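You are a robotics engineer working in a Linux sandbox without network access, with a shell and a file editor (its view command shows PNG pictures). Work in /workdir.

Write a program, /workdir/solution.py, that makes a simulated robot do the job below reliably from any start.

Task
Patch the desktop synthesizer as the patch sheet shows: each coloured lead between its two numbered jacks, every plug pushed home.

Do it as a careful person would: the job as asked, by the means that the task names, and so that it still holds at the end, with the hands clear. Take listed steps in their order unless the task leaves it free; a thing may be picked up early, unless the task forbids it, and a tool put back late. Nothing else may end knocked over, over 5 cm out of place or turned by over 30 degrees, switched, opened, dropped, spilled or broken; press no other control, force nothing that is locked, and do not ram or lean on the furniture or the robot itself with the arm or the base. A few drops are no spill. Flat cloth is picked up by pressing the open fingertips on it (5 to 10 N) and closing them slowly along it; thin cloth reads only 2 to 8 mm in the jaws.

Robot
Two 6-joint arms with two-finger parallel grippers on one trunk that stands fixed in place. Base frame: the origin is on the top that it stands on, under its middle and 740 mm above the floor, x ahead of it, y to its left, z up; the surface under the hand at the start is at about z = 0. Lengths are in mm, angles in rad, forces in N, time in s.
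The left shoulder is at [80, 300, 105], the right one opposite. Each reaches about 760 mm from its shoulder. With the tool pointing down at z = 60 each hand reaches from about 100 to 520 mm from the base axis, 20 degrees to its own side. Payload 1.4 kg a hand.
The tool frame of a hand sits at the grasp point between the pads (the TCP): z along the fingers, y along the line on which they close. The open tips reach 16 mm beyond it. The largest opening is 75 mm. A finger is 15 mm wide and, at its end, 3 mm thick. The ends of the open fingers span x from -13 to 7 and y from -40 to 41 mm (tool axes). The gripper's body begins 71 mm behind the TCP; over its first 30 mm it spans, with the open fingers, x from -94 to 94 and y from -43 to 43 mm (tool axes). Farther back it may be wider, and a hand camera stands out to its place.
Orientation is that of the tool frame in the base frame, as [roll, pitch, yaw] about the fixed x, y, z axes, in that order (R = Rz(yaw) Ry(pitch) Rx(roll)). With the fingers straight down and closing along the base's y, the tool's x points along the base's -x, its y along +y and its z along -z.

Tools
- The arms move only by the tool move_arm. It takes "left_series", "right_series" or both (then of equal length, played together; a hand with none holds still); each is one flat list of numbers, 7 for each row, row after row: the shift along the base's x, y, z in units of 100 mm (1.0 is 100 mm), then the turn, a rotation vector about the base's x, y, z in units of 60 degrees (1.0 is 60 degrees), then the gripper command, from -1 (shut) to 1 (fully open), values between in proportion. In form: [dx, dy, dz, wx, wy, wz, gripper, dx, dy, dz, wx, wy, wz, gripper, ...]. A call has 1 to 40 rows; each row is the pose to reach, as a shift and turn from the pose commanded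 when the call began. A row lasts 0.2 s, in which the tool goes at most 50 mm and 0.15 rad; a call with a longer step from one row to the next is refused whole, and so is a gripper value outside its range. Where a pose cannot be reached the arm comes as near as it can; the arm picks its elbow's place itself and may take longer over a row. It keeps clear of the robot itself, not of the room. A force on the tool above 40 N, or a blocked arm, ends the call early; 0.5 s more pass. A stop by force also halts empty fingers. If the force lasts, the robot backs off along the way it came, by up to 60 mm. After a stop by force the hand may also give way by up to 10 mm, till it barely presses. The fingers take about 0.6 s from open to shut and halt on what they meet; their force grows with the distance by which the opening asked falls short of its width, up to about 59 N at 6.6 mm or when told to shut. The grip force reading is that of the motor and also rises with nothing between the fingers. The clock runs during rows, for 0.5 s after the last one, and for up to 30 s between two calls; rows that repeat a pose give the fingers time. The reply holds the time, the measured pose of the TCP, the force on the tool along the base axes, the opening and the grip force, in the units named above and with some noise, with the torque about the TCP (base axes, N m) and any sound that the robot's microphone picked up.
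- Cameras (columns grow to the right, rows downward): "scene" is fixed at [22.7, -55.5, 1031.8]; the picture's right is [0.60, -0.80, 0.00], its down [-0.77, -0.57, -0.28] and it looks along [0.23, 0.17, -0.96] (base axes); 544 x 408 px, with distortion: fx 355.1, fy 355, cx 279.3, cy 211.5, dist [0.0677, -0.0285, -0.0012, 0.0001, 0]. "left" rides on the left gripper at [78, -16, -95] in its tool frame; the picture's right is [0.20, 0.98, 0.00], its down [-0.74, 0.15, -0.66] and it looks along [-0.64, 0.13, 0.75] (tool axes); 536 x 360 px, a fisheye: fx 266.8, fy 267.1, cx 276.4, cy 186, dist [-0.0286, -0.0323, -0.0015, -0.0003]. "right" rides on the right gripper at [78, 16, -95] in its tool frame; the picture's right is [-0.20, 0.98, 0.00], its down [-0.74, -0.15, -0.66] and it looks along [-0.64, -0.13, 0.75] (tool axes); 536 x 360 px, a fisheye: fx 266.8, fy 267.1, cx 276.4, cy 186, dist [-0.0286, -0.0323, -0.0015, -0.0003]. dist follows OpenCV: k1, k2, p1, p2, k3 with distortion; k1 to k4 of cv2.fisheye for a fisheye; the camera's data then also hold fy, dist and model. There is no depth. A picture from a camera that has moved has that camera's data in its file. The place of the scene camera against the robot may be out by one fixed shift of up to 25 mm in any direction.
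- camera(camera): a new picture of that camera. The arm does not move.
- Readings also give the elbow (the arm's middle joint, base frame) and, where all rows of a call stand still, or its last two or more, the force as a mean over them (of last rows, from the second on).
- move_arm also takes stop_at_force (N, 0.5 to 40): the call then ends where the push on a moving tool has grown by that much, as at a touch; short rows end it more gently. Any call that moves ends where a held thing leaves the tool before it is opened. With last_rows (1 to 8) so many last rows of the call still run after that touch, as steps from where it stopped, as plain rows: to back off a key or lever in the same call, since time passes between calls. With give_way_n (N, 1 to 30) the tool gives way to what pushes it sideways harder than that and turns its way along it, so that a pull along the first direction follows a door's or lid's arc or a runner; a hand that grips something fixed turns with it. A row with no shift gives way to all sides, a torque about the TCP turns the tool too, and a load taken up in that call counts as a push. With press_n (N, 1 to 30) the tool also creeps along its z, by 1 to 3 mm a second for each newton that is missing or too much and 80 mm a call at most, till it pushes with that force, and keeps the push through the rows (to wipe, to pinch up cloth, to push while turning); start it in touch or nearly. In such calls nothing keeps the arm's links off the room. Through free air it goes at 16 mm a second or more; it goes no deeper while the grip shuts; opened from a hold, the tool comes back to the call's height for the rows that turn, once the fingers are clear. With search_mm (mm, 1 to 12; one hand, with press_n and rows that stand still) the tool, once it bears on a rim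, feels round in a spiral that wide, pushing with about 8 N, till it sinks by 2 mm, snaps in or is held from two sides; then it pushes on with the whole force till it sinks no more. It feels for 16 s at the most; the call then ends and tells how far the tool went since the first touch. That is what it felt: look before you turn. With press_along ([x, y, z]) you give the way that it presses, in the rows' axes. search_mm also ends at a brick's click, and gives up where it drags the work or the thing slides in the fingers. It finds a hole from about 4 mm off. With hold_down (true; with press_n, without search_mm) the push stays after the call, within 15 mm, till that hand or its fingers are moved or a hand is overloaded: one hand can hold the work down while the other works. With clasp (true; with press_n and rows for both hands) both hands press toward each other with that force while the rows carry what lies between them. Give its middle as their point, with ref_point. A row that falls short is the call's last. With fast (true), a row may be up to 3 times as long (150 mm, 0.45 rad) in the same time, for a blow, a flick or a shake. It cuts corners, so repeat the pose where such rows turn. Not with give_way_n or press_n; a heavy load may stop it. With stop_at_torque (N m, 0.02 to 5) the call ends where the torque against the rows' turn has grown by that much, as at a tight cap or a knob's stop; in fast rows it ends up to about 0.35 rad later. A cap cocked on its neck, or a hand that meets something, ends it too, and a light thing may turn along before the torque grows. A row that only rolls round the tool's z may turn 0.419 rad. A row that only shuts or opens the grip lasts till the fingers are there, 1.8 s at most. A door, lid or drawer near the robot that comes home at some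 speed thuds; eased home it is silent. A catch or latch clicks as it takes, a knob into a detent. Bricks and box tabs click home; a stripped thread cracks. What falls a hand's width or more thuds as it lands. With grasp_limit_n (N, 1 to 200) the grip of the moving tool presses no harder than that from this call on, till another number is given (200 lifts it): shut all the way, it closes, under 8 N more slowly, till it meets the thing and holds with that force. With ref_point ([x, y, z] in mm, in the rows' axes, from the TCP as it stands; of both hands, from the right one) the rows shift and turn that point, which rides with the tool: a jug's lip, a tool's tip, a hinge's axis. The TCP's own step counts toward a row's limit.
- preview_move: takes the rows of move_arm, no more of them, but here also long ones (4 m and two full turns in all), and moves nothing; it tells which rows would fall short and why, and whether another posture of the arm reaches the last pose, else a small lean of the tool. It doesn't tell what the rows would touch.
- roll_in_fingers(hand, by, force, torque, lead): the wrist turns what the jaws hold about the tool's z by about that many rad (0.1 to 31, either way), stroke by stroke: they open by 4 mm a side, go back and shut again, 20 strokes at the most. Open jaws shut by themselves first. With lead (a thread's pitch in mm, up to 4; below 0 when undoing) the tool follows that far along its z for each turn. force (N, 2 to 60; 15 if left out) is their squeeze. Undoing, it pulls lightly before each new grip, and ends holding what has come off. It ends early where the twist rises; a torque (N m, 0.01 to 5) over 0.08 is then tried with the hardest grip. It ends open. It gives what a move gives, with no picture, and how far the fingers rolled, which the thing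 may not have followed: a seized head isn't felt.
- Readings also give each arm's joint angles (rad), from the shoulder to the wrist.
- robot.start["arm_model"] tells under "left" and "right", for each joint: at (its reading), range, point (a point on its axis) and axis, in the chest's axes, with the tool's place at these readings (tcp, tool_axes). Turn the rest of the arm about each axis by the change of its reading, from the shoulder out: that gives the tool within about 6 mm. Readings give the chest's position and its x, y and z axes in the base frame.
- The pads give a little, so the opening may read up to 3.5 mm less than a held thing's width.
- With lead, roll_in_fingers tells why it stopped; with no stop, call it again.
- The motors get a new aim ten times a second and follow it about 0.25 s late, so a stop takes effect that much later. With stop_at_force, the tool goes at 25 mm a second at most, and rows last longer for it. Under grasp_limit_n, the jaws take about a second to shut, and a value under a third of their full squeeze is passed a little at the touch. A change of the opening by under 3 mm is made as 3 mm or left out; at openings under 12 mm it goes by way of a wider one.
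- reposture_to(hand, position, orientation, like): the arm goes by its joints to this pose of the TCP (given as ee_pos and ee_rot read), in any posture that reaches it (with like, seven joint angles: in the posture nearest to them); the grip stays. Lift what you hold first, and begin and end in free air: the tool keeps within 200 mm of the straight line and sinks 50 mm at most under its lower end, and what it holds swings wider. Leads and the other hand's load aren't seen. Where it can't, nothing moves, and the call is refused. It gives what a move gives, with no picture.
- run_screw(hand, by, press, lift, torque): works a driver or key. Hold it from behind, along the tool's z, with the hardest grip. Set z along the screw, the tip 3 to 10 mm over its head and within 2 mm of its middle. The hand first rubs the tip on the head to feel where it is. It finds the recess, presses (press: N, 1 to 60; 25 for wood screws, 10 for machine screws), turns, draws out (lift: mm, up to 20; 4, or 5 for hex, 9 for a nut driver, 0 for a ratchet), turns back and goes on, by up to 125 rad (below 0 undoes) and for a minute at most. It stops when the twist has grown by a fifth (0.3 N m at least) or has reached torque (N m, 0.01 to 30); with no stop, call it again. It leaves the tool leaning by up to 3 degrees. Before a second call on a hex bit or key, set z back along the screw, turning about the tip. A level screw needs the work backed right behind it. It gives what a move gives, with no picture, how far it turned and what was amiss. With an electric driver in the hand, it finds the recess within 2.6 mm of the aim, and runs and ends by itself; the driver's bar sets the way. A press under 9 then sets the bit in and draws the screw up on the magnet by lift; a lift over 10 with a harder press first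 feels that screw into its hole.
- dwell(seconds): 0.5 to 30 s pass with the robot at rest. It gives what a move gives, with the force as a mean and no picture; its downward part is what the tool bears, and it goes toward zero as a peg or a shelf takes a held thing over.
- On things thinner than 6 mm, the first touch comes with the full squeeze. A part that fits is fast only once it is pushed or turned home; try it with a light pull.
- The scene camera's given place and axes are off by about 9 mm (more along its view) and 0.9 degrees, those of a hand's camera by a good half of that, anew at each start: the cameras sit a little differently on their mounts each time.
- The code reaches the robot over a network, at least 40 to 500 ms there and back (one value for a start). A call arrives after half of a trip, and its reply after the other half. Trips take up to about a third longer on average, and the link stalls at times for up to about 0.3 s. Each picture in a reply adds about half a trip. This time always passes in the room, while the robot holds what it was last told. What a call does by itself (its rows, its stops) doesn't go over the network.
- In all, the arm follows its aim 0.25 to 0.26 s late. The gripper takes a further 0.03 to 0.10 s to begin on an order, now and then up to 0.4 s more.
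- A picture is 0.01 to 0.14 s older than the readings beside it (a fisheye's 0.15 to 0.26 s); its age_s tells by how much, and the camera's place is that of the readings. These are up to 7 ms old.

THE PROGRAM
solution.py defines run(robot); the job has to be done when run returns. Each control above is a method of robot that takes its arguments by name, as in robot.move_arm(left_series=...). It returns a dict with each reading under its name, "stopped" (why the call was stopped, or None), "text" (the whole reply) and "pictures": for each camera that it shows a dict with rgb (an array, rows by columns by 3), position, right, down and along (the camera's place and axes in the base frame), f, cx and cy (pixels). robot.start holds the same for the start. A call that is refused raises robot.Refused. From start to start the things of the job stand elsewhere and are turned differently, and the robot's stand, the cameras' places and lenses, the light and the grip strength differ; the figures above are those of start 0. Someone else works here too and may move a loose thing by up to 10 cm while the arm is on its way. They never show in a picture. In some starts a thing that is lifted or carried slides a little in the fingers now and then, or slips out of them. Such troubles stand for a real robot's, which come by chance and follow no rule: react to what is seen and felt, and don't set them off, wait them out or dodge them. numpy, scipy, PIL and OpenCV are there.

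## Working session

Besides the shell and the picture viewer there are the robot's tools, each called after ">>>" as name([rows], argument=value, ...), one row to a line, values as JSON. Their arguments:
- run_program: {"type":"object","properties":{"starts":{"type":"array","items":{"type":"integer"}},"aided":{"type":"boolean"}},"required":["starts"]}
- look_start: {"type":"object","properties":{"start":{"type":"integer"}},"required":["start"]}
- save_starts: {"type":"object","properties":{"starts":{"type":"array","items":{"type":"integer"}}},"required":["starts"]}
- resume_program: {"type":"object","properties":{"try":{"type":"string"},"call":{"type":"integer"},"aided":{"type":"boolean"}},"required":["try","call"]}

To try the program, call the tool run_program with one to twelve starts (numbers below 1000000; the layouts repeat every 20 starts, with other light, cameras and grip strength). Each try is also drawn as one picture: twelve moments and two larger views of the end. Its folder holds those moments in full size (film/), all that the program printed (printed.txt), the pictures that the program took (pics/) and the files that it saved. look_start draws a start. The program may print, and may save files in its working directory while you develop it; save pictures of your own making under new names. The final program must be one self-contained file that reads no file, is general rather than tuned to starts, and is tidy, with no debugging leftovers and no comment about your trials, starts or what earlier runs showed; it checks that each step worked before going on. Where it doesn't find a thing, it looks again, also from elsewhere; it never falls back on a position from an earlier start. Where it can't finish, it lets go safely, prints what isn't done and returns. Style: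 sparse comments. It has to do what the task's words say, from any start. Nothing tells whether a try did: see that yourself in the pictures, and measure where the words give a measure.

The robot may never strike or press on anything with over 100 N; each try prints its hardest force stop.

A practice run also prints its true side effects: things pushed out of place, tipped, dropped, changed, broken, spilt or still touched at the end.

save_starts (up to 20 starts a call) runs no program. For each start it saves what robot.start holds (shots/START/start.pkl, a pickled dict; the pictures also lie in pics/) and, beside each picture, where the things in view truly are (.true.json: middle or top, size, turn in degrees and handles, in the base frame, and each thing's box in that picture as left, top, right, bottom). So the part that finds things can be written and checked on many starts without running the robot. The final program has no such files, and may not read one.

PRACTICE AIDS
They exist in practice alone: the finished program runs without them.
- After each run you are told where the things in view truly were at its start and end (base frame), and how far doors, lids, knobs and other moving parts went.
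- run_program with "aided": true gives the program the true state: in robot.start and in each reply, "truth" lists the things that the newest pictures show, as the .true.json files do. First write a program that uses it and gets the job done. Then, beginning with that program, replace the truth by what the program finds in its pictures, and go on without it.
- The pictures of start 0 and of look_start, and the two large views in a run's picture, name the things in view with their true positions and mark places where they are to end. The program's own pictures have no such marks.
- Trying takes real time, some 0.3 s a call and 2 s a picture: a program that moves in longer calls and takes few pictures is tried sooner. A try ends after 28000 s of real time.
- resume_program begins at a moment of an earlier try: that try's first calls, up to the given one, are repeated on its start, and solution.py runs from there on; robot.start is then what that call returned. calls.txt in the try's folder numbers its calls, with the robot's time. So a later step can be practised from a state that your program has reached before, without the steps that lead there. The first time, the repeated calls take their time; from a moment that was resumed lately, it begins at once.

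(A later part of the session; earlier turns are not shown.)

```bash
cd /workdir && cat p2_vision.py | head -520
```

```text
class View:
    """A fisheye picture and the pose of the camera that took it."""

    def __init__(self, picture, q, pose, white):
        self.rgb, self.q, self.pose = (picture['rgb'] / white).astype(np.float32), q, pose
        self.focal = np.array([picture['f'], picture['fy']])
        self.centre = np.array([picture['cx'], picture['cy']])
        self.dist = np.array(picture['dist'])

    @property
    def eye(self):
        return self.pose[:3, 3]

    def placed(self, pose):
        view = copy.copy(self)
        view.pose = pose
        return view

    def project(self, points, pose=None):
        local = out_of(self.pose if pose is None else pose, points)
        radius = np.hypot(local[..., 0], local[..., 1]) + 1e-9
        angle = np.minimum(np.arctan2(radius, local[..., 2]), 1.3)
        square, k = angle ** 2, self.dist
        bent = angle * (1 + square * (k[0] + square * (k[1] + square * (k[2] + square * k[3]))))
        return local[..., :2] * (bent / radius)[..., None] * self.focal + self.centre

    def sees(self, points):
        pixels, size = self.project(points), np.array(self.rgb.shape[1::-1])
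        return (np.linalg.norm(pixels - self.centre, axis=-1) < 250) & np.all((pixels > 1) & (pixels < size - 2), -1)

    def colours(self, points, kind=cv2.INTER_LINEAR):
        pixels = self.project(points).astype(np.float32)
        table = pixels.reshape(-1, pixels.shape[-2], 2)
        return cv2.remap(self.rgb, table, None, kind, borderMode=cv2.BORDER_REPLICATE).reshape(*pixels.shape[:-1], 3)


def grid(xs, ys, z=0.0):
    return np.stack([*np.meshgrid(xs, ys, indexing='ij'), np.full((len(xs), len(ys)), z)], -1)


def peak(scores):
    """Place of the highest score, to a fraction of a cell, and that score (0 if it lies on the border)."""
    i, j = np.unravel_index(np.argmax(scores), scores.shape)
    if not (0 < i < scores.shape[0] - 1 and 0 < j < scores.shape[1] - 1):
        return np.array([i, j], float), 0.0
    near = np.array([scores[i - 1:i + 2, j], scores[i, j - 1:j + 2]])
    curve = np.minimum(near[:, 0] - 2 * near[:, 1] + near[:, 2], -1e-6)
    return np.array([i, j]) + 0.5 * (near[:, 0] - near[:, 2]) / curve, scores[i, j]


def ring_patch(step):
    """A jack seen from above: a dark hole in a grey ring."""
    fine = np.arange(-12, 12.01, step / 4)
    radius = np.hypot(*np.meshgrid(fine, fine))
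    patch = np.where(radius < 3.6, 0.12, np.where(radius < 8.8, 0.5, 1.0)).astype(np.float32)
    return cv2.GaussianBlur(patch, (0, 0), 3.0 / step)[::4, ::4].copy()


class Panel:
    """Finds the synthesizer's panel by its jacks and by the numbers printed in front of them."""

    STEP = 0.5
    XS, YS = np.arange(-85, 62, STEP), np.arange(-185, 185.1, STEP)

    def __init__(self):
        self.ring, self.filled = ring_patch(self.STEP), {}
        self.marks = [(place, self.ring) for place in JACKS.values()]

    def flat(self, view, pose):
        points = into(pose, grid(self.XS, self.YS))
        return view.colours(points, cv2.INTER_CUBIC).mean(-1), view.sees(points)

    def window(self, image, place, half):
        i, j = int(round((place[0] - self.XS[0]) / self.STEP)), int(round((place[1] - self.YS[0]) / self.STEP))
        return image[i - half:i + half + 1, j - half:j + half + 1]

    def sightings(self, view, pose, reach):
        """Indices of the marks seen within `reach` of their places, and their pixels."""
        image, seen = self.flat(view, pose)
        found, pixels, cells = [], [], int(reach / self.STEP)
        for index, (place, patch) in enumerate(self.marks):
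            half = len(patch) // 2
            if index + 1 in self.filled or not self.window(seen, place, half).all():
                continue
            at, score = peak(cv2.matchTemplate(self.window(image, place, half + cells), patch, cv2.TM_CCOEFF_NORMED))
            if score > 0.72:
                found.append(index)
                pixels.append(view.project(into(pose, place + np.r_[(at - cells) * self.STEP, 0])))
        return np.array(found, int), np.array(pixels).reshape(-1, 2)

    def match(self, image, place, patch):
        return cv2.matchTemplate(self.window(image, place, len(patch) // 2 + 2), patch, cv2.TM_CCOEFF_NORMED).max()

    def numbers_agree(self, view, pose):
        """How many more of the numbers in view stand in their own place than in another's."""
        image, numbers, votes = self.flat(view, pose)[0], self.marks[len(JACKS):], 0
        for index, (place, _) in enumerate(numbers):
            scores = [self.match(image, place, patch) for _, patch in numbers]
            if max(scores) > 0.78:
                votes += 1 if np.argmax(scores) == index else -1
        return votes

    def places(self, indices):
        return np.array([self.marks[index][0] for index in indices]).reshape(-1, 3)

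    def track(self, view, pose, slack=1.0):
        """The panel's pose as this view shows it, with the marks and pixels that bear it out, or None."""
        spread = slack * np.array([6, 6, 2.5, 0.8 * DEG, 0.8 * DEG, 1.5 * DEG])
        change = np.zeros(6)
        for reach in (12, 4):
            found, pixels = self.sightings(view, pose @ nudge(change), reach)
            if len(found) < 4:
                return None
            places = self.places(found)

            def errors(six):
                return np.r_[(view.project(into(pose @ nudge(six), places)) - pixels).ravel() / 0.5, six / spread / 2]

            for loss in ('soft_l1', 'cauchy'):
                change = least_squares(errors, change, loss=loss, x_scale=spread).x
        good = np.linalg.norm(errors(change)[:-6].reshape(-1, 2), axis=1) < 3
        dbg.mark(view, pixels[good], pix=True); dbg.mark(view, pixels[~good], (255, 0, 0), pix=True)  #D
        dbg.log('   track', good.sum(), len(good), change[:3], np.degrees(change[3:]), float(np.median(abs(errors(change)[:-6])) / 2), 'agree', self.numbers_agree(view, pose @ nudge(change)))  #D
        if good.sum() < 4 or self.numbers_agree(view, pose @ nudge(change)) < 0:
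            return None
        return pose @ nudge(change), found[good], pixels[good]

    def search(self, view, near=None):
        """Like `track`, but looks all over the desk, or within half a column of the pose `near`."""
        points = grid(np.arange(120.0, 520), np.arange(-400.0, 400), PANEL_HEIGHT)
        image, seen, maps = view.colours(points).mean(-1), view.sees(points), []
        for _, patch in self.marks:
            scores = np.pad(cv2.matchTemplate(image, patch[::2, ::2].copy(), cv2.TM_CCOEFF_NORMED), 12)
            maps.append(cv2.dilate(np.clip(scores - 0.55, 0, 0.25) * seen, np.ones((7, 7))))
        allowed = 1 if near is None else np.linalg.norm((points - near[:3, 3])[..., :2], axis=-1) < 24
        best, pose, result = 0, None, None
        for yaw in np.arange(-20, 21, 2) * DEG if near is None else heading(near[:3, 0]) + np.arange(-6, 7, 2) * DEG:
            for scale in (0.92, 0.96, 1.0, 1.04, 1.08):
                places = np.rint(scale * self.places(range(len(maps))) @ turn([0, 0, yaw]).T).astype(int)
                total = allowed * sum(np.roll(scores, (-x, -y), (0, 1)) for scores, (x, y, _) in zip(maps, places))
                if total.max() > best:
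                    best, middle = total.max(), points.reshape(-1, 3)[np.argmax(total)]
                    pose = frame(turn([0, 0, yaw]), view.eye + (middle - view.eye) / scale)
        for _ in range(2):
            if pose is not None:
                result = self.track(view, pose, slack=4)
                pose = result and result[0]
        return result

    def learn(self, views, poses):
        """Take the printed numbers as further marks, from views of the empty panel."""
        images = []
        for view, pose in zip(views, poses):
            image, seen = self.flat(view, pose)
            paper = cv2.blur(cv2.dilate(image, np.ones((25, 25))), (41, 41))
            distance = np.linalg.norm(into(pose, grid(self.XS, self.YS)) - view.eye, axis=-1)
            images.append((image / (paper + 1), seen * ((view.eye[2] - pose[2, 3]) / distance ** 2) ** 4))
        for place in JACKS.values():
            place = place - [19, 0, 0]
            cuts = [(self.window(weight, place, 24).min(), self.window(image, place, 24)) for image, weight in images]
            cuts = [cut for weight, cut in sorted(cuts, key=lambda pair: -pair[0])[:3] if weight > 0]
            if cuts:
                self.marks.append((place, np.median(cuts, axis=0).astype(np.float32)))


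def fingertip_pixels(views, mount):
    """Where the ends of the open fingers show in the picture; they are what stays dark in all views."""
    image = np.max([view.rgb.mean(-1) for view in views], axis=0)
    pixels = []
    for tip in FINGERTIPS:
        middle, behind = views[0].project([tip, tip - [0, 0, 15]], mount)
        fine = np.arange(-32, 32, 0.25)
        table = (middle + np.stack(np.meshgrid(fine, fine), -1)).astype(np.float32)
        cut = cv2.remap(image, table, None, cv2.INTER_CUBIC)
        dark, bright = np.percentile(cut, [4, 55])
        labels, _ = ndimage.label(cut < (dark + bright) / 2)
        finger = table[labels == 1 + np.argmax(np.bincount(labels[labels > 0] - 1, minlength=1))]
        if bright < dark + 25 or not len(finger):
            return None
        reach = finger @ unit(middle - behind)
        pixels.append(finger[reach > reach.max() - 2].mean(0))
    return np.array(pixels)


def calibrate(arm, views, sightings, guess, mount, tips=None):
    """Fit the arm's joint offsets, its camera's mount and the panel's pose to views of the panel."""
    spread = np.r_[np.full(6, 2 * DEG), np.full(3, 4.0), np.full(3, 0.5 * DEG), 100, 100, 1, 20 * DEG]

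    def unpack(x):
        panel = frame(turn([0, 0, x[15]]), [guess[0, 3] + x[12], guess[1, 3] + x[13], PANEL_HEIGHT + x[14]])
        return x[:6], mount @ nudge(x[6:12]), panel

    def errors(x):
        offsets, seat, panel = unpack(x)
        misses = [view.project(into(panel, places), arm.chain.pose(view.q + offsets) @ seat) - pixels
                  for view, (places, pixels) in zip(views, sightings)]
        if tips is not None:
            misses += [views[0].project(FINGERTIPS, seat) - tips] * 6
        return np.r_[np.concatenate(misses).ravel() / 1.5, x / spread]

    fit = least_squares(errors, np.zeros(16), loss='soft_l1', x_scale=spread)
    dbg.log('calib', arm.side, len(views), 'off', np.degrees(fit.x[:6]), 'mount', fit.x[6:9], np.degrees(fit.x[9:12]), 'panel', unpack(fit.x)[2][:3, 3], float(np.degrees(fit.x[15])), 'med px', float(1.5 * np.median(abs(fit.fun[:-16]))))  #D
    arm.offsets, arm.mount, arm.panel = unpack(fit.x)
    for view in views:
        view.pose = arm.pose_at(view.q) @ arm.mount
    return 1.5 * np.median(np.abs(fit.fun[:-16]))


def likeness(rgb, colour):
    """How well colours match the named one, from 0 to 1."""
    top, span = rgb.max(-1), np.ptp(rgb, axis=-1)
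    saturation = span / (top + 8)
    if colour == 'white':
        return np.clip((0.3 - saturation) / 0.12, 0, 1) * np.clip((top - 50) / 40, 0, 1)
    red, green, blue = np.moveaxis(rgb, -1, 0)
    hue = np.arctan2(np.sqrt(3) * (green - blue), 2 * red - green - blue) / DEG
    warm = HUES[colour] < 60
    off = np.abs((hue - HUES[colour] + 180) % 360 - 180) / (9 if warm else 22)
    return np.clip(2 - off, 0, 1) * np.clip((saturation - (0.47 if warm else 0.25)) / 0.15, 0, 1)


def read_sheet(view, panel):
    """The patch drawn on the sheet that leans behind the synthesizer, as {colour: jacks}, or None."""
    plane = panel @ frame(turn([0, -70 * DEG, 0]), [BACK + 106, 0, -45])
    points = into(plane, grid(np.arange(20.0, 330), np.arange(-300.0, 300)))
    image = view.colours(points, cv2.INTER_CUBIC)
    radius = np.hypot(*np.meshgrid(np.arange(-10, 11), np.arange(-10, 11)))
    dots = [cv2.GaussianBlur(1 - np.float32(dark), (0, 0), 1.2) for dark in (radius < 7.5, abs(radius - 6.5) < 1)]
    scores = np.pad(np.max([cv2.matchTemplate(image.min(-1), dot, cv2.TM_CCOEFF_NORMED) for dot in dots], 0), 10)
    scores *= view.sees(points)
    wide, layout, best = ndimage.maximum_filter(np.clip(scores, 0, 0.75), 5), np.array(list(JACKS.values())), 0
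    for lean in np.arange(-4, 5, 2) * DEG:
        for across in np.arange(0.76, 1.05, 0.02):
            for along in across * np.array([0.9, 1.0, 1.1]):
                places = np.rint((layout * [along, across, 0]) @ turn([0, 0, lean]).T).astype(int)[:, :2]
                total = sum(np.roll(wide, (-x, -y), (0, 1)) for x, y in places)[45:-45, 175:-175]
                if total.max() > best:
                    best, cells = total.max(), places + np.unravel_index(np.argmax(total), total.shape) + [45, 175]
    patch = {}
    for jack, (i, j) in zip(JACKS, cells):
        (di, dj), score = peak(scores[i - 6:i + 7, j - 6:j + 7])
        i, j = int(round(i - 6 + di)), int(round(j - 6 + dj))
        fill = image[i - 2:i + 3, j - 2:j + 3].mean((0, 1))
        paper = np.percentile(image[i - 16:i + 17, j - 16:j + 17], 80, axis=(0, 1))
        fill = 200 * fill / paper
        names = {colour: likeness(fill, colour) for colour in HUES} | {'white': fill.min() > 165}
        dbg.mark(view, points[i, j]); dbg.log('   dot', jack, float(score), fill, max(names, key=names.get), float(max(names.values())))  #D
        if score < 0.45:
            return None
        if max(names.values()) > 0.3:
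            patch.setdefault(max(names, key=names.get), []).append(jack)
    return patch if patch and all(len(jacks) == 2 for jacks in patch.values()) else None


class Plug:
    """A plug's pose: the middle of the barrel's front face and the direction of the pin."""

    def __init__(self, front, axis, score=0.0):
        self.front, self.axis, self.score = np.asarray(front, float), np.asarray(axis, float), score

    @property
    def middle(self):
        return self.at(-BARREL / 2)

    def at(self, distance):
        return self.front + np.multiply.outer(distance, self.axis)

    def moved(self, pose):
        return Plug(into(pose, self.front), pose[:3, :3] @ self.axis, self.score)


def outline_pieces(pin, flanks):
    """Stretches of a plug's outline: weight, places along the axis, radius, angles round it, end it belongs to."""
    ones = np.ones(4)
    pieces = [(1.0, -BARREL * ones, BARREL_RADIUS, np.linspace(50, 130, 4) * DEG, -1)]
    for side in (0, np.pi):
        pieces += [(1.0, np.linspace(-11, -1.5, 4), BARREL_RADIUS, side * ones, 0),
                   (0.8, 0 * ones, BARREL_RADIUS, np.abs(side - np.linspace(25, 55, 4) * DEG), 1)]
        if pin:
            pieces += [(0.5, np.linspace(7, 16, 4), PIN_RADIUS, side * ones, 0),
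                       (0.5, np.linspace(18, 27, 4), PIN_RADIUS, side * ones, 0)]
        if flanks:
            pieces += [(1.0, np.linspace(-30, -15, 4), BARREL_RADIUS, side * ones, 0)]
    if pin:
        pieces += [(1.0, PIN * ones, 2.2, np.linspace(50, 130, 4) * DEG, 1)]
    return [np.array(column) for column in zip(*pieces)]


LYING, HELD, STANDING = outline_pieces(True, True), outline_pieces(True, False), outline_pieces(False, True)


def plug_evidence(view, fronts, axes, colour, outline, blur):
    """For each pose, how sharply the picture shows a plug there, and how much of one (0 to 1)."""
    weights, along, radii, angles, ends = outline
    fronts, axes, ends = fronts[:, None], axes[:, None], ends[:, None, None]
    ray = fronts - view.eye
    across = unit(np.cross(axes, ray))
    spine = fronts[:, None] + along[..., None] * axes[:, None]
    facing = np.sign(np.sum((spine - view.eye) * axes[:, None], -1, keepdims=True))
    bulge = -facing * ends * np.cross(across, axes)[:, None]
    radial = np.cos(angles)[..., None] * across[:, None] + np.sin(angles)[..., None] * bulge
    points = spine + radii[:, None, None] * radial
    step = np.where(ends == 0, radial, 1.3 * ends * axes[:, None])
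    step = step * blur / view.focal[0] * np.linalg.norm(ray, axis=-1)[:, None, None]
    contrast = np.linalg.norm((view.colours(points - step) - view.colours(points + step)).mean(2), axis=-1)
    spots = fronts + np.array([-3, -6, -9, -12] if outline is HELD else [-4, -12, -20, -28])[:, None] * axes
    paint = view.colours(np.concatenate([spots + 4 * across, spots - 4 * across], 1))
    sleeve = view.colours(fronts - (BARREL + np.array([4.0, 5.5, 7.0]))[:, None] * axes).max(-1).min(1)
    pin = likeness(view.colours(fronts + np.linspace(8, 26, 4)[:, None] * axes), colour).mean(1)
    bright = paint.max(-1).mean(1) + 20
    marks = likeness(paint, colour).mean(1)
    if outline is not HELD:
        marks *= 0.3 + 0.7 * np.clip(1.6 - 2.6 * sleeve / bright, 0, 1)
    if outline is LYING and colour != 'white':
        marks *= 1 - 0.7 * pin
    if len(fronts) == 1: dbg.mark(view, points, (0, 255, 0))  #D
    sharpness = np.log1p(contrast / 12) @ weights / weights.sum()
    whole = np.clip(contrast / (0.2 * bright[:, None]), 0, 1) @ weights / weights.sum()
    return sharpness * (0.6 + 0.4 * marks), whole ** 2 * marks


def plug_scores(views, fronts, axes, colour, outline, blur):
    sharpness, trust = np.mean([plug_evidence(view, fronts, axes, colour, outline, blur) for view in views], 0)
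    return sharpness + trust, trust


def fit_plug(views, guess, sideways, spread, colour, outline=LYING):
    """The plug pose near `guess` that the views show best.

    `spread` is the doubt in it: along the axis, along `sideways`, across both, then in turns about those two.
    """
    sideways = unit(sideways - (sideways @ guess.axis) * guess.axis)
    basis = np.array([guess.axis, sideways, np.cross(guess.axis, sideways)])
    random, mean, scatter = np.random.default_rng(0), np.zeros(5), np.eye(5)

    def judge(samples, blur):
        changes = samples * spread
        axes = unit(guess.axis + np.tan(changes[:, 3:4] * DEG) * -basis[2] + np.tan(changes[:, 4:5] * DEG) * basis[1])
        fronts = guess.middle + changes[:, :3] @ basis + BARREL / 2 * axes
        return fronts, axes, *plug_scores(views, fronts, axes, colour, outline, blur)

    for count, blur in ((900, 3.5), (400, 3), (300, 2.5), (250, 2), (200, 1.6), (200, 1.3), (200, 1.2), (200, 1.2)):
        samples = random.multivariate_normal(mean, scatter, count).clip(-3.5, 3.5)
        merit = judge(samples, blur)[2] - 0.012 * np.sum(samples ** 2, 1)
        elite = samples[np.argsort(-merit)[:25]]
        mean, scatter = elite[:12].mean(0), 1.5 * np.cov(elite.T) + 0.1 * scatter
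    fronts, axes, _, trust = judge(mean[None], 1.5)
    return Plug(fronts[0], axes[0], trust[0])


def spot_plugs(view, colour, floor):
    """Plugs of this colour that seem to lie about, best first.

    `floor` gives the height at which lines of sight through some points end, or NaN where they are of no use.
    """
    middle = np.r_[(view.eye + 90 * view.pose[:3, 2])[:2], 15]
    steps = np.arange(-260.0, 260)
    points = middle + grid(steps, steps)
    heights = floor(points)
    image = view.colours(points)
    mask = (likeness(image, colour) > 0.5) & view.sees(points) & np.isfinite(heights)
    if colour == 'white':
        grey = cv2.blur(image.mean(-1), (3, 3))
        mask &= grey > 1.25 * cv2.morphologyEx(grey, cv2.MORPH_OPEN, np.ones((25, 25)))
    radius = cv2.distanceTransform(mask.astype(np.uint8), cv2.DIST_L2, 5)
    spots = (radius > 4) & (radius < 15) & (radius > ndimage.maximum_filter(radius, 9) - 0.3)
    centres = []
    for index in np.argsort(np.abs(radius[spots] - 8)):
        point = points[spots][index]
        if len(centres) < 20 and all(np.linalg.norm(point - other) > 11 for other, _ in centres):
            centres.append((point, heights[spots][index]))
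    yaws, dips, shifts, lifts = (part.ravel() for part in np.meshgrid(
        np.arange(0, 360, 12) * DEG, [0, 0.5], [-9, -4.5, 0, 4.5, 9], [0, 15]))
    axes = unit(np.stack([np.cos(yaws), np.sin(yaws), -dips], -1))
    roughs = []
    for point, height in centres:
        middles = view.eye + np.outer((height + BARREL_RADIUS + lifts - view.eye[2]) / (15 - view.eye[2]), point - view.eye)
        fronts = middles + (BARREL / 2 + shifts)[:, None] * axes
        scores = plug_scores([view], fronts, axes, colour, LYING, 3.5)[0] - 0.2 * dips - 0.005 * lifts
        roughs.append(Plug(fronts[scores.argmax()], axes[scores.argmax()], scores.max()))
    plugs = []
    for rough in sorted(roughs, key=lambda plug: -plug.score):
        if len(plugs) < 4 and all(np.linalg.norm(view.project(rough.middle) - view.project(plug.middle)) > 14
                                  for plug in plugs):
            plugs.append(fit_plug([view], rough, np.cross(UP, rough.axis), [3, 3, 4, 7, 6], colour))
    return sorted(plugs, key=lambda plug: -plug.score)


def paper_tint(views, panel):
    """The colour cast of a camera, from the panel's face."""
    points = into(panel, grid(np.arange(-55.0, 50, 2), np.arange(-165.0, 165, 2)))
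    colours = np.concatenate([view.colours(points)[view.sees(points)] for view in views])
    colours = colours[(colours.max(1) < 250) & (colours.max(1) > 0.6 * np.median(colours.max(1)))]
    return np.median(colours / colours.mean(1, keepdims=True), axis=0)
```

```bash
cd /workdir && sed -n 1,330p p3_job.py
```

```text
def aimed(point, yaw, tilt, distance):
    """The tool pointing at `point` from `distance` away."""
    rotation = pointing(yaw, tilt)
    return frame(rotation, point - distance * rotation[:, 2])


def placed(rotation, part, point):
    """The tool turned by `rotation`, with its point `part` at `point`."""
    return frame(rotation, point - rotation @ part)


def slanted(angle, reach, grip=PAD):
    """A plug in the fingers at this angle to them, with its barrel's face this far from the point `grip`."""
    axis = np.array([np.sin(angle), 0, np.cos(angle)])
    return Plug(grip + reach * axis, axis)


def crossing(eye_a, point_a, eye_b, point_b):
    """Where the second line of sight comes nearest to the first, and how near."""
    rays = np.array([unit(point_a - eye_a), -unit(point_b - eye_b)]).T
    lengths = np.linalg.lstsq(rays, eye_b - eye_a, rcond=None)[0]
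    return eye_b - lengths[1] * rays[:, 1], np.linalg.norm(rays @ lengths - (eye_b - eye_a))


def hand_shell(arm, opening):
    """Points on the outside of the fingers and of the camera, in the tool's frame."""
    points = [[78 + x, y - 16 * arm.outward, z] for x in (-15, 0, 15) for y in (-15, 0, 15) for z in (-92, -125)]
    for up in np.arange(0, 91, 6):
        thickness = min(35, max(3 + 0.2 * up, 0.5 * up - 4.5))
        for x in np.arange(7, -min(94, 8 + 0.95 * up) - 1, -7.5):
            points += [[x, side * (opening / 2 + thickness), 16 - up] for side in (-1, 1)]
    return np.array(points)


def over_panel(points):
    """Whether points in the panel's frame lie within its outline."""
    return (points[..., 0] > FRONT) & (points[..., 0] < BACK) & (np.abs(points[..., 1]) < CHEEK)


class Load:
    """A plug in the fingers, in the tool's frame."""

    def __init__(self, arm, colour, guess, doubt):
        self.arm, self.colour, self.guess, self.plug, self.doubt = arm, colour, guess, guess, doubt
        self.views, self.distance = [], None

    @property
    def slant(self):
        return np.arctan2(self.plug.axis[0], self.plug.axis[2])

    @property
    def reach(self):
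        return (self.plug.front - PAD) @ self.plug.axis

    @property
    def grip(self):
        return self.plug.at(-self.reach)

    @property
    def ball(self):
        """The middle of the pin's round end.  A touch tells its distance from the camera better than sight."""
        ball, eye = self.plug.at(PIN - PIN_RADIUS), self.arm.mount[:3, 3]
        return ball if self.distance is None else eye + self.distance * unit(ball - eye)

    def see(self, view):
        """Refine the plug's pose, or find it anew if it has moved in the fingers."""
        if not 10 < self.arm.width < 16:
            raise Setback('the plug slipped out')
        view, across = view.placed(self.arm.mount), np.array([0, 1.0, 0])
        self.views = self.views[-2:] + [view]
        spread = np.array([3, 1, 1.2 * self.doubt, 1.2 * self.doubt, 1.2])
        self.plug = fit_plug(self.views, self.guess, across, spread, self.colour, HELD)
        trust = plug_scores([view], self.plug.front[None], self.plug.axis[None], self.colour, HELD, 1.5)[1][0]
        if trust < 0.8:
            guesses = [self.plug] + [slanted(angle * DEG, 19) for angle in (15, 45, 75, 105)]
            fits = [fit_plug([view], guess, across, np.array([5, 1.2, 3, 9, 2]), self.colour, HELD) for guess in guesses]
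            best = max(fits, key=lambda plug: plug.score + 0.05 * (plug is fits[0]))
            dbg.log('   moved?', float(trust), [round(float(plug.score), 2) for plug in fits])  #D
            if best.score > trust + 0.12:
                self.guess, self.plug, self.views, self.distance, trust = best, best, [view], None, best.score
        dbg.log('   held', 'slant', float(self.slant / DEG), 'side', float(self.plug.axis[1] / DEG), 'reach', float(self.reach), 'grip', self.grip, 'trust', float(trust))  #D
        return trust


class Patcher:
    OPENING = 26.0

    def __init__(self, robot):
        self.robot, readings = robot, dict(robot.start)
        self.arms = [Arm(robot, side, readings) for side in ('left', 'right')]
        self.panel = Panel()
        self.patch, self.home = None, set()
        self.spot, self.load, self.phantoms = None, None, []

    # Getting to know the desk

    def overview(self, arm):
        """A view in which the panel is found beyond doubt, and what `Panel.search` made of it."""
        for x, y in ((275, 90), (275, 180), (250, 0), (330, 60), (220, 120), (330, 200)):
            point = np.array([x, arm.outward * y, PANEL_HEIGHT])
            arm.move(aimed(point, -arm.outward * 20 * DEG, (25 if self.home else 15) * DEG, 150 if self.home else 135))
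            view = arm.look('find')
            result = self.panel.search(view)
            if result:
                rings = result[1][result[1] < len(JACKS)]
                if len(rings) >= 10 and {0, 7} <= set(rings % 8) or self.panel.numbers_agree(view, result[0]) >= 4:
                    return view, result
        raise Setback('the synthesizer is not in sight')

    def survey(self, arm):
        """Calibrate an arm on the panel.  Returns whether enough views agreed."""
        arm.opening, side = 75, arm.outward
        view, result = self.overview(arm)
        views, results, mount = [view], [result], arm.given_mount
        guess = frame(turn([0, 0, heading(result[0][:3, 0])]), np.r_[result[0][:2, 3], PANEL_HEIGHT])

        def fit(tips=None):
            sightings = [(self.panel.places(found), pixels) for _, found, pixels in results]
            return calibrate(arm, views, sightings, guess, mount, tips)

        fit()
        for y, yaw, tilt, distance in ((70, 0, 10, 90), (120, -40, 5, 80), (80, -65, 25, 90), (20, -30, 38, 90),
                                       (120, 25, 20, 80), (140, -10, -8, 50)):
            goal = aimed(into(arm.panel, [0, side * y, 0]), side * yaw * DEG, tilt * DEG, distance)
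            if arm.solve(goal) is not None and arm.move(goal):
                view = arm.look('cal')
                result = self.panel.search(view, arm.panel)
                if result:
                    views.append(view)
                    results.append(result)
                    fit()
        tips = fingertip_pixels(views, mount)
        dbg.mark(views[-1], tips if tips is not None else np.zeros((0, 2)), (255, 0, 255), pix=True)  #D
        if fit(tips) > 1.0 or len(views) < 4:
            return False
        arm.white = arm.white * paper_tint(views, arm.panel)
        if len(self.panel.marks) == len(JACKS):
            tracked = [(view, self.panel.track(view, arm.panel)) for view in views]
            self.panel.learn(*zip(*[(view, result[0]) for view, result in tracked if result]))
        return True

    def read_patch(self, arm):
        for yaw, tilt, distance in ((-20, 62, 170), (-35, 68, 140), (-8, 55, 190), (-25, 72, 110)):
            goal = aimed(into(arm.panel, [BACK + 150, 0, 110]), arm.outward * yaw * DEG, tilt * DEG, distance)
            if self.patch is None and arm.solve(goal) is not None and arm.move(goal):
                self.patch = read_sheet(arm.look('sheet'), arm.panel)
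        dbg.log('patch', self.patch)  #D

    def locate(self, arm, view):
        """The panel's pose in this view, or None; the arm's own idea of it follows."""
        result = self.panel.track(view, arm.panel)
        if result:
            arm.panel = frame(turn([0, 0, heading(result[0][:3, 0])]), result[0][:3, 3])
        return result and result[0]

    def relocate(self, arm):
        pose = self.overview(arm)[1][0]
        arm.panel = frame(turn([0, 0, heading(pose[:3, 0])]), pose[:3, 3])

    def sight(self, arm, tag):
        view = arm.look(tag)
        panel = self.locate(arm, view)
        if panel is None:
            raise Setback('the panel is not where it was')
        return view, panel

    def overlook(self, arm, x, y):
        """A pose from which the camera looks down on this place, given in the panel's frame."""
        point = into(arm.panel, [x, y, MAT + BARREL_RADIUS])
        distances = (135, 145, 150, 150) if abs(y) > CHEEK + 50 else (175, 175, 190, 200)
        for tilt, distance in zip((3, 12, 25, 38), distances):
            for share in (0, 0.6, 1):
                goal = aimed(point, share * arm.bearing(point), tilt * DEG, distance)
                if arm.solve(goal) is not None:
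                    return goal
        return None

    def park(self, arm):
        arm.opening = self.OPENING
        goal = self.overlook(arm, -45, arm.outward * 300)
        if goal is not None:
            self.travel(arm, goal)

    def travel(self, arm, goal):
        """With the empty hand to `goal`; from over the panel by way of its front, where no leads stand."""
        here = out_of(arm.panel, arm.pose[:3, 3])
        there = out_of(arm.panel, goal[:3, 3])
        way = []
        if abs(here[1]) < CHEEK < abs(there[1]) and self.home:
            point = into(arm.panel, [FRONT - 15, np.sign(there[1]) * (CHEEK + 15), 130])
            way = [frame(pointing(0.3 * arm.bearing(point), 15 * DEG), point)]
        return arm.move(*[pose for pose in way if arm.solve(pose) is not None], goal)

    def sort_leads(self):
        """Pairs of an arm and a colour that lies on its side, those next to the synthesizer first."""
        found = {}
        for arm in self.arms:
            view = arm.look('mat')
            for colour in self.patch:
                plugs = [plug for plug in self.loose_plugs(arm, view, colour) if plug.middle[2] < PANEL_HEIGHT - 10][:2]
                if plugs:
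                    distance = np.mean([abs(out_of(arm.panel, plug.middle)[1]) for plug in plugs])
                    found.setdefault(colour, []).append((sum(plug.score for plug in plugs), distance, arm.side, arm))
        leads = []
        for colour, jacks in self.patch.items():
            nearer = self.arms[int(sum(JACKS[jack][1] for jack in jacks) < 0)]
            _, distance, _, arm = max(found.get(colour, [(0, np.inf, '', nearer)]))
            leads.append((distance, colour, arm))
        dbg.log('leads', [(int(min(d, 999)), c, a.side) for d, c, a in sorted(leads)])  #D
        return [(arm, colour) for _, colour, arm in sorted(leads)]

    def room(self, arm, points, plug_height=45):
        """How far these points keep from the synthesizer, its knobs and the plugs that stand in it."""
        boxes = [([FRONT, -CHEEK, -80], [BACK, CHEEK, 0]), ([58, -160, 0], [80, 160, 18])]
        boxes += [(JACKS[jack] - [7, 7, 0], JACKS[jack] + [7, 7, plug_height]) for jack in self.panel.filled]
        low, high = np.array(boxes, float).transpose(1, 0, 2)
        local = out_of(arm.panel, points)[:, None]
        beyond = np.maximum(low - local, local - high)
        return np.min(np.linalg.norm(np.maximum(beyond, 0), axis=-1) + np.minimum(beyond.max(-1), 0))

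    # Finding and picking up a plug

    def loose_plugs(self, arm, view, colour):
        def floor(points):
            height = arm.panel[2, 3]
            raised = view.eye + (points - view.eye) * (view.eye[2] - height) / (view.eye[2] - points[..., 2:])
            grazing = np.linalg.norm((points - view.eye)[..., :2], axis=-1) > 1.5 * (view.eye[2] - points[..., 2])
            useless = grazing | (out_of(arm.panel, points)[..., 0] > BACK + 100)
            return np.where(useless, np.nan, np.where(over_panel(out_of(arm.panel, raised)), height, height + MAT))

        known = [into(arm.panel, JACKS[jack] + BARREL / 2 * UP) for jack in self.panel.filled] + self.phantoms
        plugs = []
        for plug in spot_plugs(view, colour, floor):
            on_panel = over_panel(out_of(arm.panel, plug.middle))
            taken = any(np.linalg.norm(np.cross(place - view.eye, unit(plug.middle - view.eye))) < 11 for place in known)
            if plug.score > 0.45: dbg.log('   plug', colour, out_of(arm.panel, plug.middle), int(heading(-plug.axis) / DEG), int(-plug.axis[2] / DEG), float(plug.score), 'taken' * taken)  #D
            if plug.score > (0.86 if on_panel else 0.7) and not taken:
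                plugs.append((on_panel, plug))
        return [plug for _, plug in sorted(plugs, key=lambda pair: pair[0])]

    def find(self, arm, colour):
        """A view and a loose plug in it.  Of two, the one at the back: its lead then drags the other one least."""
        arm.opening = self.OPENING
        places = [(-45, 300), (-30, 400), (-70, 200), (-30, 90), (60, 300), (-90, -20), (-20, -110)]
        for index, (x, y) in enumerate(places):
            goal = self.overlook(arm, x, arm.outward * y)
            if goal is None or not self.travel(arm, goal):
                continue
            view = arm.look('seek')
            if self.locate(arm, view) is None and index == 0:
                self.relocate(arm)
                self.park(arm)
                view = arm.look('seek')
            plugs = self.loose_plugs(arm, view, colour)
            if plugs:
                alike = [plug for plug in plugs[:2] if abs(plug.middle[2] - plugs[0].middle[2]) < 20
                         and plug.score > plugs[0].score - 0.25]
                return view, max(alike[:2 - list(self.panel.filled.values()).count(colour)], key=lambda p: p.middle[0])
        raise Setback('its plug was not found')

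    def grasp_pose(self, arm, plug, back):
        """A pose that takes the plug at a handy slant and keeps clear of the synthesizer, and the way out of it."""
        yaw, dip, shell = heading(-plug.axis), -np.arcsin(plug.axis[2]), hand_shell(arm, self.OPENING)
        options = []
        for tilt in np.arange(-25, 31, 4) * DEG:
            slant = (tilt - dip) / DEG + 90
            for roll in np.arange(-36, 37, 4):
                rolled = turn(roll * DEG * plug.axis)
                pose = placed(rolled @ pointing(yaw, tilt), PAD, plug.at(-back))
                squeeze = max(0, 6 - self.room(arm, into(pose, shell)))
                options.append((((slant - 60) / 14) ** 2 + (roll / 12) ** 2 + (squeeze / 2) ** 2, pose, rolled @ UP, slant, roll, squeeze))
        for _, pose, out, *info in sorted(options, key=lambda option: option[0])[:120]:
            if arm.solve(pose) is not None and arm.solve(shifted(pose, 38 * out)) is not None:
                dbg.log('   grasp', np.array(info))  #D
                return pose, out
        raise Setback('its plug lies out of reach')

    def pick(self, arm, colour, view, plug, back):
        grasp, out = self.grasp_pose(arm, plug, back)
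        arm.go(shifted(grasp, 38 * out))
        near = arm.look('near')
        seen = fit_plug([near], plug, np.cross(UP, plug.axis), np.array([4, 4, 4, 6, 5]), colour)
        if seen.score < 0.75:
            others = [other for other in self.loose_plugs(arm, near, colour) if np.linalg.norm(other.middle - plug.middle) < 45]
            seen = max([seen] + others, key=lambda other: other.score)
        middle, gap = crossing(view.eye, plug.middle, near.eye, seen.middle)
        dbg.log('   near', seen.middle, int(heading(-seen.axis) / DEG), int(-seen.axis[2] / DEG), float(seen.score), 'cross', middle, float(gap))  #D
        if seen.score < 0.55:
            self.phantoms.append(plug.middle)
            raise Setback('its plug is not where it seemed')
        sized = seen.middle + 3 * unit(near.eye - seen.middle)
        middle = (middle + sized) / 2 if gap < 4 and np.linalg.norm(middle - sized) < 10 else sized
        flat = seen.axis[2] > -0.17
        axis = unit(seen.axis * [1, 1, 0 if flat else 0.9])
        plug = Plug(middle + BARREL / 2 * axis, axis)
        self.spot = plug
        self.locate(arm, near)
        grasp, out = self.grasp_pose(arm, plug, back)
        arm.go(shifted(grasp, 18 * out), straight=True, pace=15)
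        arm.move(shifted(grasp, (-9 if flat else -4) * out), straight=True, pace=8, free=False)
        dbg.log('   down', flat, arm.pose[:3, 3] - grasp[:3, 3])  #D
        arm.grip(0, rows=4, grasp_limit_n=200)
        dbg.log('   shut', arm.pose[:3, 3] - grasp[:3, 3], arm.width)  #D
        if not 10 < arm.width < 15.5:
            raise Setback('the grasp missed')
        held = plug.moved(np.linalg.inv(arm.pose))
        grip = PAD - UP * (0 if flat else np.clip(PAD[2] - held.at(-back)[2], 0, 8))
        guess = slanted(np.arctan2(held.axis[0], held.axis[2]), (held.front - grip) @ held.axis, grip)
        self.load = Load(arm, colour, guess, 1 if flat else 2)
        arm.go(arm.raised(shifted(arm.pose, 15 * out), 25), straight=True, pace=25, free=False)
        if self.load.see(arm.look('held')) < 0.4:
            raise Setback('the fingers hold something else')

    def lay_down(self, arm):
        """Put a held plug back beside the synthesizer, and lift the open hand clear."""
        load, self.load = self.load, None
        if load is not None and 10 < arm.width < 16:
            x, y, _ = out_of(arm.panel, self.spot.middle)
            if abs(y) < CHEEK + 25:
                x, y = -60, arm.outward * (CHEEK + 80)
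            point = into(arm.panel, [x, np.sign(y) * max(abs(y), CHEEK + 65), MAT + BARREL_RADIUS + 3])
            tilt = np.clip(load.slant - 90 * DEG, -20 * DEG, 30 * DEG)
            point[2] += (load.reach + PIN) * max(0, np.cos(tilt - load.slant))
            rest = placed(pointing(-arm.outward * 15 * DEG, tilt), PAD, point)
            if arm.solve(rest) is not None:
                arm.rise(170)
                arm.move(arm.raised(rest, 90), pace=25)
                arm.move(rest, straight=True, pace=20)
        arm.grip(self.OPENING, grasp_limit_n=200)
        arm.rise(150)
```

```bash
cd /workdir && sed -n 331,630p p3_job.py
```

```text
    # Plugging in

    def stance(self, arm, jack, ball, slant):
        """A heading for the hand at this jack, its tilt when the tip lands and its tilt for the push."""
        hole, shell = into(arm.panel, JACKS[jack]), hand_shell(arm, 20)
        sight_line = np.linspace(arm.mount[:3, 3], ball, 16)[:-2]
        options = []
        for yaw in np.arange(-80, 81, 8) * DEG:
            for first in np.clip(slant - np.array([28, 34, 22]) * DEG, 15 * DEG, 44 * DEG):
                landing = placed(pointing(yaw, first), ball, hole)
                for last in np.array([15, 22, 30]) * DEG:
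                    push = placed(pointing(yaw, last), PAD, hole + 18 * UP)
                    room = min(self.room(arm, into(pose, shell)) for pose in (landing, push))
                    sight = self.room(arm, into(landing, sight_line), 80)
                    cost = ((yaw - 0.3 * arm.bearing(hole)) / (25 * DEG)) ** 2 + (max(0, 6 - room) / 2) ** 2
                    cost += (max(0, 7 - sight) / 6) ** 2 + abs(slant - 28 * DEG - first) / (12 * DEG) + last / (8 * DEG)
                    options.append((cost, yaw, first, last, landing, push))
        for _, yaw, first, last, landing, push in sorted(options, key=lambda option: option[0]):
            poses = shifted(landing, 25 * UP), shifted(landing, -5 * UP), shifted(push, 35 * UP), shifted(push, -6 * UP)
            if all(arm.solve(pose, 5 * DEG) is not None for pose in poses):
                dbg.log('stance', np.degrees([yaw, first, last]), float(_))  #D
                return yaw, first, last
        raise Setback('the jack is out of reach')

    def touchdown(self, arm, q, ball, panel):
        """How far the shoulder must turn to bring the tip to the panel, where it lands, and the shoulder's lever."""
        drop = 0.0
        for _ in range(3):
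            there = q + drop * np.eye(6)[1]
            point = into(arm.pose_at(there), ball)
            lever = -arm.chain.jacobian(there + arm.offsets, point)[:3, 1] @ panel[:3, 2]
            drop += (out_of(panel, point)[2] - PIN_RADIUS) / lever
        return drop, out_of(panel, into(arm.pose_at(q + drop * np.eye(6)[1]), ball)), lever

    def line_up(self, arm, ball, panel, target):
        """Trim the wrist till lowering the shoulder alone would land the tip on the target."""
        trims = np.eye(6)[3:5] * 0.01
        for _ in range(6):
            landing = self.touchdown(arm, arm.q, ball, panel)[1]
            miss = (target - landing)[:2]
            if np.linalg.norm(miss) < 0.6:
                break
            effects = np.array([(self.touchdown(arm, arm.q + trim, ball, panel)[1] - landing)[:2] for trim in trims])
            arm.follow([arm.q + np.clip(np.linalg.solve(effects.T, miss), -10, 10) @ trims], hold=0)
        dbg.log('   miss', miss, _)  #D

    def present(self, arm, load, jack):
        """Carry the plug to the jack and have a good look at it against the blank panel between two columns."""
        for _ in range(3):
            slant = load.slant
            if not -10 * DEG < slant < 100 * DEG or load.reach < 8 or load.grip[2] > 15:
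                raise Setback('the plug sits badly in the fingers')
            yaw, first, last = self.stance(arm, jack, load.ball, slant)
            rotation, shell = pointing(yaw, first), np.vstack([hand_shell(arm, 14), load.plug.at(np.arange(-45, 30, 7))])
            sight = unit(rotation @ (arm.mount[:3, 3] - load.ball))
            poses = [placed(rotation, load.ball, into(arm.panel, JACKS[jack] + [0, side * arm.outward * 21, 0])
                            + 18 * sight / sight[2]) for side in (1, -1)]
            show = max(poses, key=lambda pose: min(self.room(arm, into(pose, shell), 70), 10))
            if over_panel(out_of(arm.panel, arm.pose[:3, 3])) and np.linalg.norm(arm.pose[:3, 3] - show[:3, 3]) < 70:
                arm.go(arm.raised(show, 15), show, straight=True, pace=20)
            else:
                lift = 95 if self.home else 70
                arm.go(arm.raised(arm.pose, max(lift + 55 - arm.pose[2, 3], 10)), arm.raised(show, lift), show)
            view, panel = self.sight(arm, 'show')
            load.see(view)
            if abs(load.slant - slant) < 10 * DEG:
                break
        return yaw, first, last, panel

    def land(self, arm, load, jack, yaw, tilt, panel):
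        """Set the pin's end into the jack's mouth.  Returns the panel's pose."""
        ahead, aside = level(yaw), level(yaw + 90 * DEG)
        for trial, shift in enumerate((0, 0, 1.2, -1.2, 0)):
            hover = placed(pointing(yaw, tilt), load.ball, into(panel, JACKS[jack] + 10 * UP))
            way = [shifted(arm.pose, 5 * UP)] * (trial > 0) + [shifted(hover, 5 * UP), hover]
            arm.go(*way, straight=True, pace=12, free=trial == 0)
            view, panel = self.sight(arm, 'hover')
            load.see(view)
            self.line_up(arm, load.ball, panel, JACKS[jack] + (0.7 * ahead + shift * aside) @ panel[:3, :3])
            drop, _, lever = self.touchdown(arm, arm.q, load.ball, panel)
            shoulder = np.eye(6)[1] / lever
            arm.follow(list(arm.q + np.outer(np.linspace(0.3, 1, 4) * (drop * lever + 8), shoulder)), free=False)
            dbg.log('   touch', out_of(panel, into(arm.pose, load.ball)) - JACKS[jack], arm.force)  #D
            # Rubbing to and fro drops the tip into the mouth; the last pull would drag it off anywhere else.
            rubs = [(0, 0)] + [(2.3, 0)] * 2 + [(-2.3, 0)] * 2 + [(2.3, 1)] * 2 + [(-2.3, 1.5)] * 2 + [(0, 2.5), (0, 3.5)]
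            ball = into(arm.pose, load.ball)
            arm.follow([arm.q + 1.5 * shoulder] * len(rubs), free=False,
                       loads=[(ball, side * aside - back * ahead - 3.5 * UP) for side, back in rubs])
            view, panel = self.sight(arm, 'land')
            eye, ball = (out_of(panel, point) - JACKS[jack] for point in (view.eye, into(arm.pose, load.ball)))
            sight = unit(ball - eye)
            miss = np.linalg.norm(np.cross(eye + 0.5 * UP, sight))
            dbg.log('landed', load.colour, jack, ball, 'across', eye - (eye @ sight) * sight, float(miss)); dbg.mark(view, [into(panel, JACKS[jack]), into(arm.pose, load.ball)], (255, 0, 0))  #D
            if miss < 1.3 + 0.2 * trial and ball[2] < 5:
                return panel
            if miss > 2 and arm.width > 10:
                load.distance = (eye[2] - 2.4) / -sight[2]
        raise Setback("the pin did not find the jack's mouth")

    def swing_upright(self, arm, load, jack, yaw, tilt, panel):
        """With the tip in the jack's mouth, let the plug turn in a light grip till it sinks in."""
        hole, normal, start, grip = into(panel, JACKS[jack]), panel[:3, 2], arm.pose, load.grip
        lever = into(start, grip) - hole
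        length, press = np.linalg.norm(lever), 5.5
        goal = turn(np.cross(UP, normal)) @ pointing(yaw, tilt)
        lead = -0.8 * np.clip((load.slant - tilt) / (30 * DEG), -1, 1) * level(yaw)
        arm.snapped = False
        arm.grip(0, rows=1, grasp_limit_n=2.5)
        path, loads = [arm.q], []
        for part in np.linspace(0.1, 1, 10):
            way = unit((1 - part) * lever / length + part * normal)
            rotation = turn(part * turn_vector(goal @ start[:3, :3].T)) @ start[:3, :3]
            path.append(arm.nearest(placed(rotation, grip, hole + length * way), path[-1]))
            loads.append((hole + length * way, lead - press * way))
        arm.follow(path[1:], free=False, loads=loads)
        for _ in range(6):
            view = arm.look('arc')
            tracked = self.locate(arm, view)
            panel = panel if tracked is None else tracked
            hole = into(panel, JACKS[jack])
            height = (into(arm.pose, grip) - hole) @ normal
            astray = into(arm.pose, grip) - hole - height * normal
            dbg.log('   arc', astray, 'depth', float(length - height), 'stand', np.array(self.standing(view, panel, jack, load.colour)))  #D
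            if length - height > 8 or arm.width < 10:
                break
            lead = lead - 0.15 * astray
            point = hole + (height - (6 if np.linalg.norm(astray) < 5 else 2)) * normal
            arm.follow([arm.nearest(placed(goal, grip, point), arm.q)] * 2, free=False,
                       loads=[(point, lead - press * normal)] * 2)
        return panel

    def push(self, arm, grip, jack, panel):
        """Grip firmly and push down the jack's axis, harder and harder, till the plug snaps home."""
        hole, normal = into(panel, JACKS[jack]), panel[:3, 2]
        arm.grip(0, rows=1, grasp_limit_n=30)
        rotation = arm.pose[:3, :3]
        for force in (7, 13, 18, 23, 28):
            if arm.snapped or arm.width < 10:
                break
            height = (into(arm.pose, grip) - hole) @ normal
            point = hole + max(height - 7, 8) * normal
            q = arm.nearest(placed(rotation, grip, point), arm.q)
            if not arm.follow([q] * 3, free=False, hold=0, loads=[(point, (less - force) * normal) for less in (3, 0, 0)]):
                break
            dbg.log('   push', force, into(arm.pose, grip) - hole, arm.force)  #D
        arm.command([arm.q + arm.sag] * 2)
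        return arm.snapped

    def standing(self, view, panel, jack, colour):
        """How surely a plug of this colour stands in the jack (0 to 1), and how far proud."""
        fits = [fit_plug([view], Plug(into(panel, JACKS[jack] + height * UP), -panel[:3, 2]),
                         np.cross(UP, view.pose[:3, 2]), np.array([5, 0.7, 0.7, 1.5, 1.5]), colour, STANDING)
                for height in (4, 18)]
        best = max(fits, key=lambda plug: plug.score)
        return best.score, max(0, out_of(panel, best.front)[2])

    def press_again(self, arm, colour, jack):
        """Take a standing plug afresh near its top and push it.  The hand starts open and close by."""
        yaw, _, tilt = self.stance(arm, jack, slanted(15 * DEG, 20).at(PIN), 15 * DEG)
        rotation = pointing(yaw, tilt)
        arm.go(placed(rotation, PAD, into(arm.panel, JACKS[jack] + 50 * UP)), straight=True, pace=15)
        view, panel = self.sight(arm, 'proud')
        trust, height = self.standing(view, panel, jack, colour)
        dbg.log('   proud', float(trust), float(height))  #D
        if trust < 0.35:
            return False
        arm.go(placed(rotation, PAD, into(panel, JACKS[jack] + (height + 24) * UP)), straight=True, pace=12)
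        panel = self.sight(arm, 'regrip')[1]
        arm.snapped = False
        self.push(arm, PAD, jack, panel)
        arm.grip(self.OPENING, grasp_limit_n=200)
        return True

    def retreat(self, arm):
        back = -unit(arm.pose[:3, 0] * [-1, -1, 0])
        arm.move(shifted(arm.pose, 30 * UP + 12 * back), arm.raised(shifted(arm.pose, 45 * back), 95),
                 straight=True, pace=25, free=False)

    def insert(self, arm, load, jack):
        """Returns whether the plug stands in the jack; if not, it is still in the fingers."""
        yaw, first, last, panel = self.present(arm, load, jack)
        panel = self.land(arm, load, jack, yaw, first, panel)
        panel = self.swing_upright(arm, load, jack, yaw, last, panel)
        if not self.push(arm, load.grip, jack, panel):
            view = arm.look('stuck')
            tracked = self.locate(arm, view)
            trust, height = self.standing(view, panel if tracked is None else tracked, jack, load.colour)
            dbg.log('   stuck', float(trust), float(height))  #D
            if trust < 0.5:
                # A light grip lifts a loose plug, but slides off one that the jack holds.
                arm.grip(0, rows=1, grasp_limit_n=3)
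                arm.move(shifted(arm.pose, 40 * UP), straight=True, pace=12, free=False)
                if arm.width > 10:
                    arm.grip(0, rows=1, grasp_limit_n=200)
                    load.see(arm.look('held'))
                    return False
        self.load, self.panel.filled[jack] = None, load.colour
        arm.grip(self.OPENING, grasp_limit_n=200)
        arm.look('let')  #D
        return True

    def connect(self, arm, colour, jack, trial):
        arm.snapped = False
        if jack in self.panel.filled:
            point = into(arm.panel, JACKS[jack] + [-40, 0, 125])
            arm.opening = self.OPENING
            arm.go(arm.raised(arm.pose, 30), frame(pointing(0.3 * arm.bearing(point), 20 * DEG), point))
        else:
            view, plug = self.find(arm, colour)
            dbg.log('PICK', colour, jack, out_of(arm.panel, plug.middle), int(heading(-plug.axis) / DEG), int(-plug.axis[2] / DEG))  #D
            self.pick(arm, colour, view, plug, (21, 17, 24)[trial % 3])
            if not any(self.insert(arm, self.load, jack) for _ in range(3)):
                raise Setback('the plug would not stand up')
        for _ in range(2):
            if not arm.snapped and not self.press_again(arm, colour, jack):
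                del self.panel.filled[jack]
                break
        if arm.snapped:
            self.home.add(jack)
        self.retreat(arm)
        dbg.log('IN', colour, jack, arm.snapped)  #D

    def persist(self, arm, colour, jack):
        self.phantoms = []
        for trial in range(4):
            if jack in self.home:
                break
            if dbg.over(): raise Setback('cap')  #D
            try:
                self.connect(arm, colour, jack, trial)
            except (Setback, self.robot.Refused) as why:
                dbg.say('SETBACK', colour, jack, why); dbg.scene(self.robot, 'setback')  #D
                self.lay_down(arm)
                if 'panel' in str(why):
                    self.relocate(arm)
                if 'not found' in str(why):
                    break

    def inspect(self, arm):
        """Strike off the jacks on this side that are seen to be empty after all."""
        point = into(arm.panel, [FRONT - 10, arm.outward * 80, 125])
        goal = frame(pointing(0.3 * arm.bearing(point), 12 * DEG), point)
        if arm.solve(goal) is not None and arm.move(goal):
            view = arm.look('inspect')
            panel = self.locate(arm, view)
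            for jack, colour in list(self.panel.filled.items()) if panel is not None else []:
                ring = self.panel.match(self.panel.flat(view, panel)[0], JACKS[jack], self.panel.ring)
                dbg.log('   inspect', jack, colour, float(ring), np.array(self.standing(view, panel, jack, colour)))  #D
                if ring > 0.85 and self.standing(view, panel, jack, colour)[0] < 0.5:
                    del self.panel.filled[jack]
                    self.home.discard(jack)
        self.park(arm)

    def missing(self):
        return [(colour, jack) for colour, jacks in self.patch.items() for jack in jacks if jack not in self.home]

    def work(self):
        for arm in self.arms:
            arm.move(aimed(np.array([275, arm.outward * 320, 20]), 0, 10 * DEG, 150))
        for arm in self.arms:
            if not any(self.survey(arm) for _ in range(3)):
                raise Setback('the views of the panel do not agree')
            self.read_patch(arm)
            self.park(arm)
        if self.patch is None:
            raise Setback('the patch sheet could not be read')
        leads = self.sort_leads()
        for sweep in range(SWEEPS):
            for arm, colour in leads:
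                if sweep == 2:
                    arm = self.arms[arm.outward > 0]
                jacks = [jack for jack in self.patch[colour] if jack not in self.home]
                for jack in sorted(jacks, key=lambda jack: -arm.outward * JACKS[jack][1]):
                    self.persist(arm, colour, jack)
                if jacks:
                    self.park(arm)
                    dbg.scene(self.robot, colour)  #D
            for arm in self.arms:
                self.inspect(arm)
            if not self.missing():
                break


SWEEPS = 1


def run(robot):
    patcher = Patcher(robot)
    try:
        patcher.work()
    except (Setback, robot.Refused) as why:
        print('Not done:', why)
    if patcher.patch:
        for colour, jack in patcher.missing():
            print(f'Not done: the {colour} lead is not home in jack {jack}')
```

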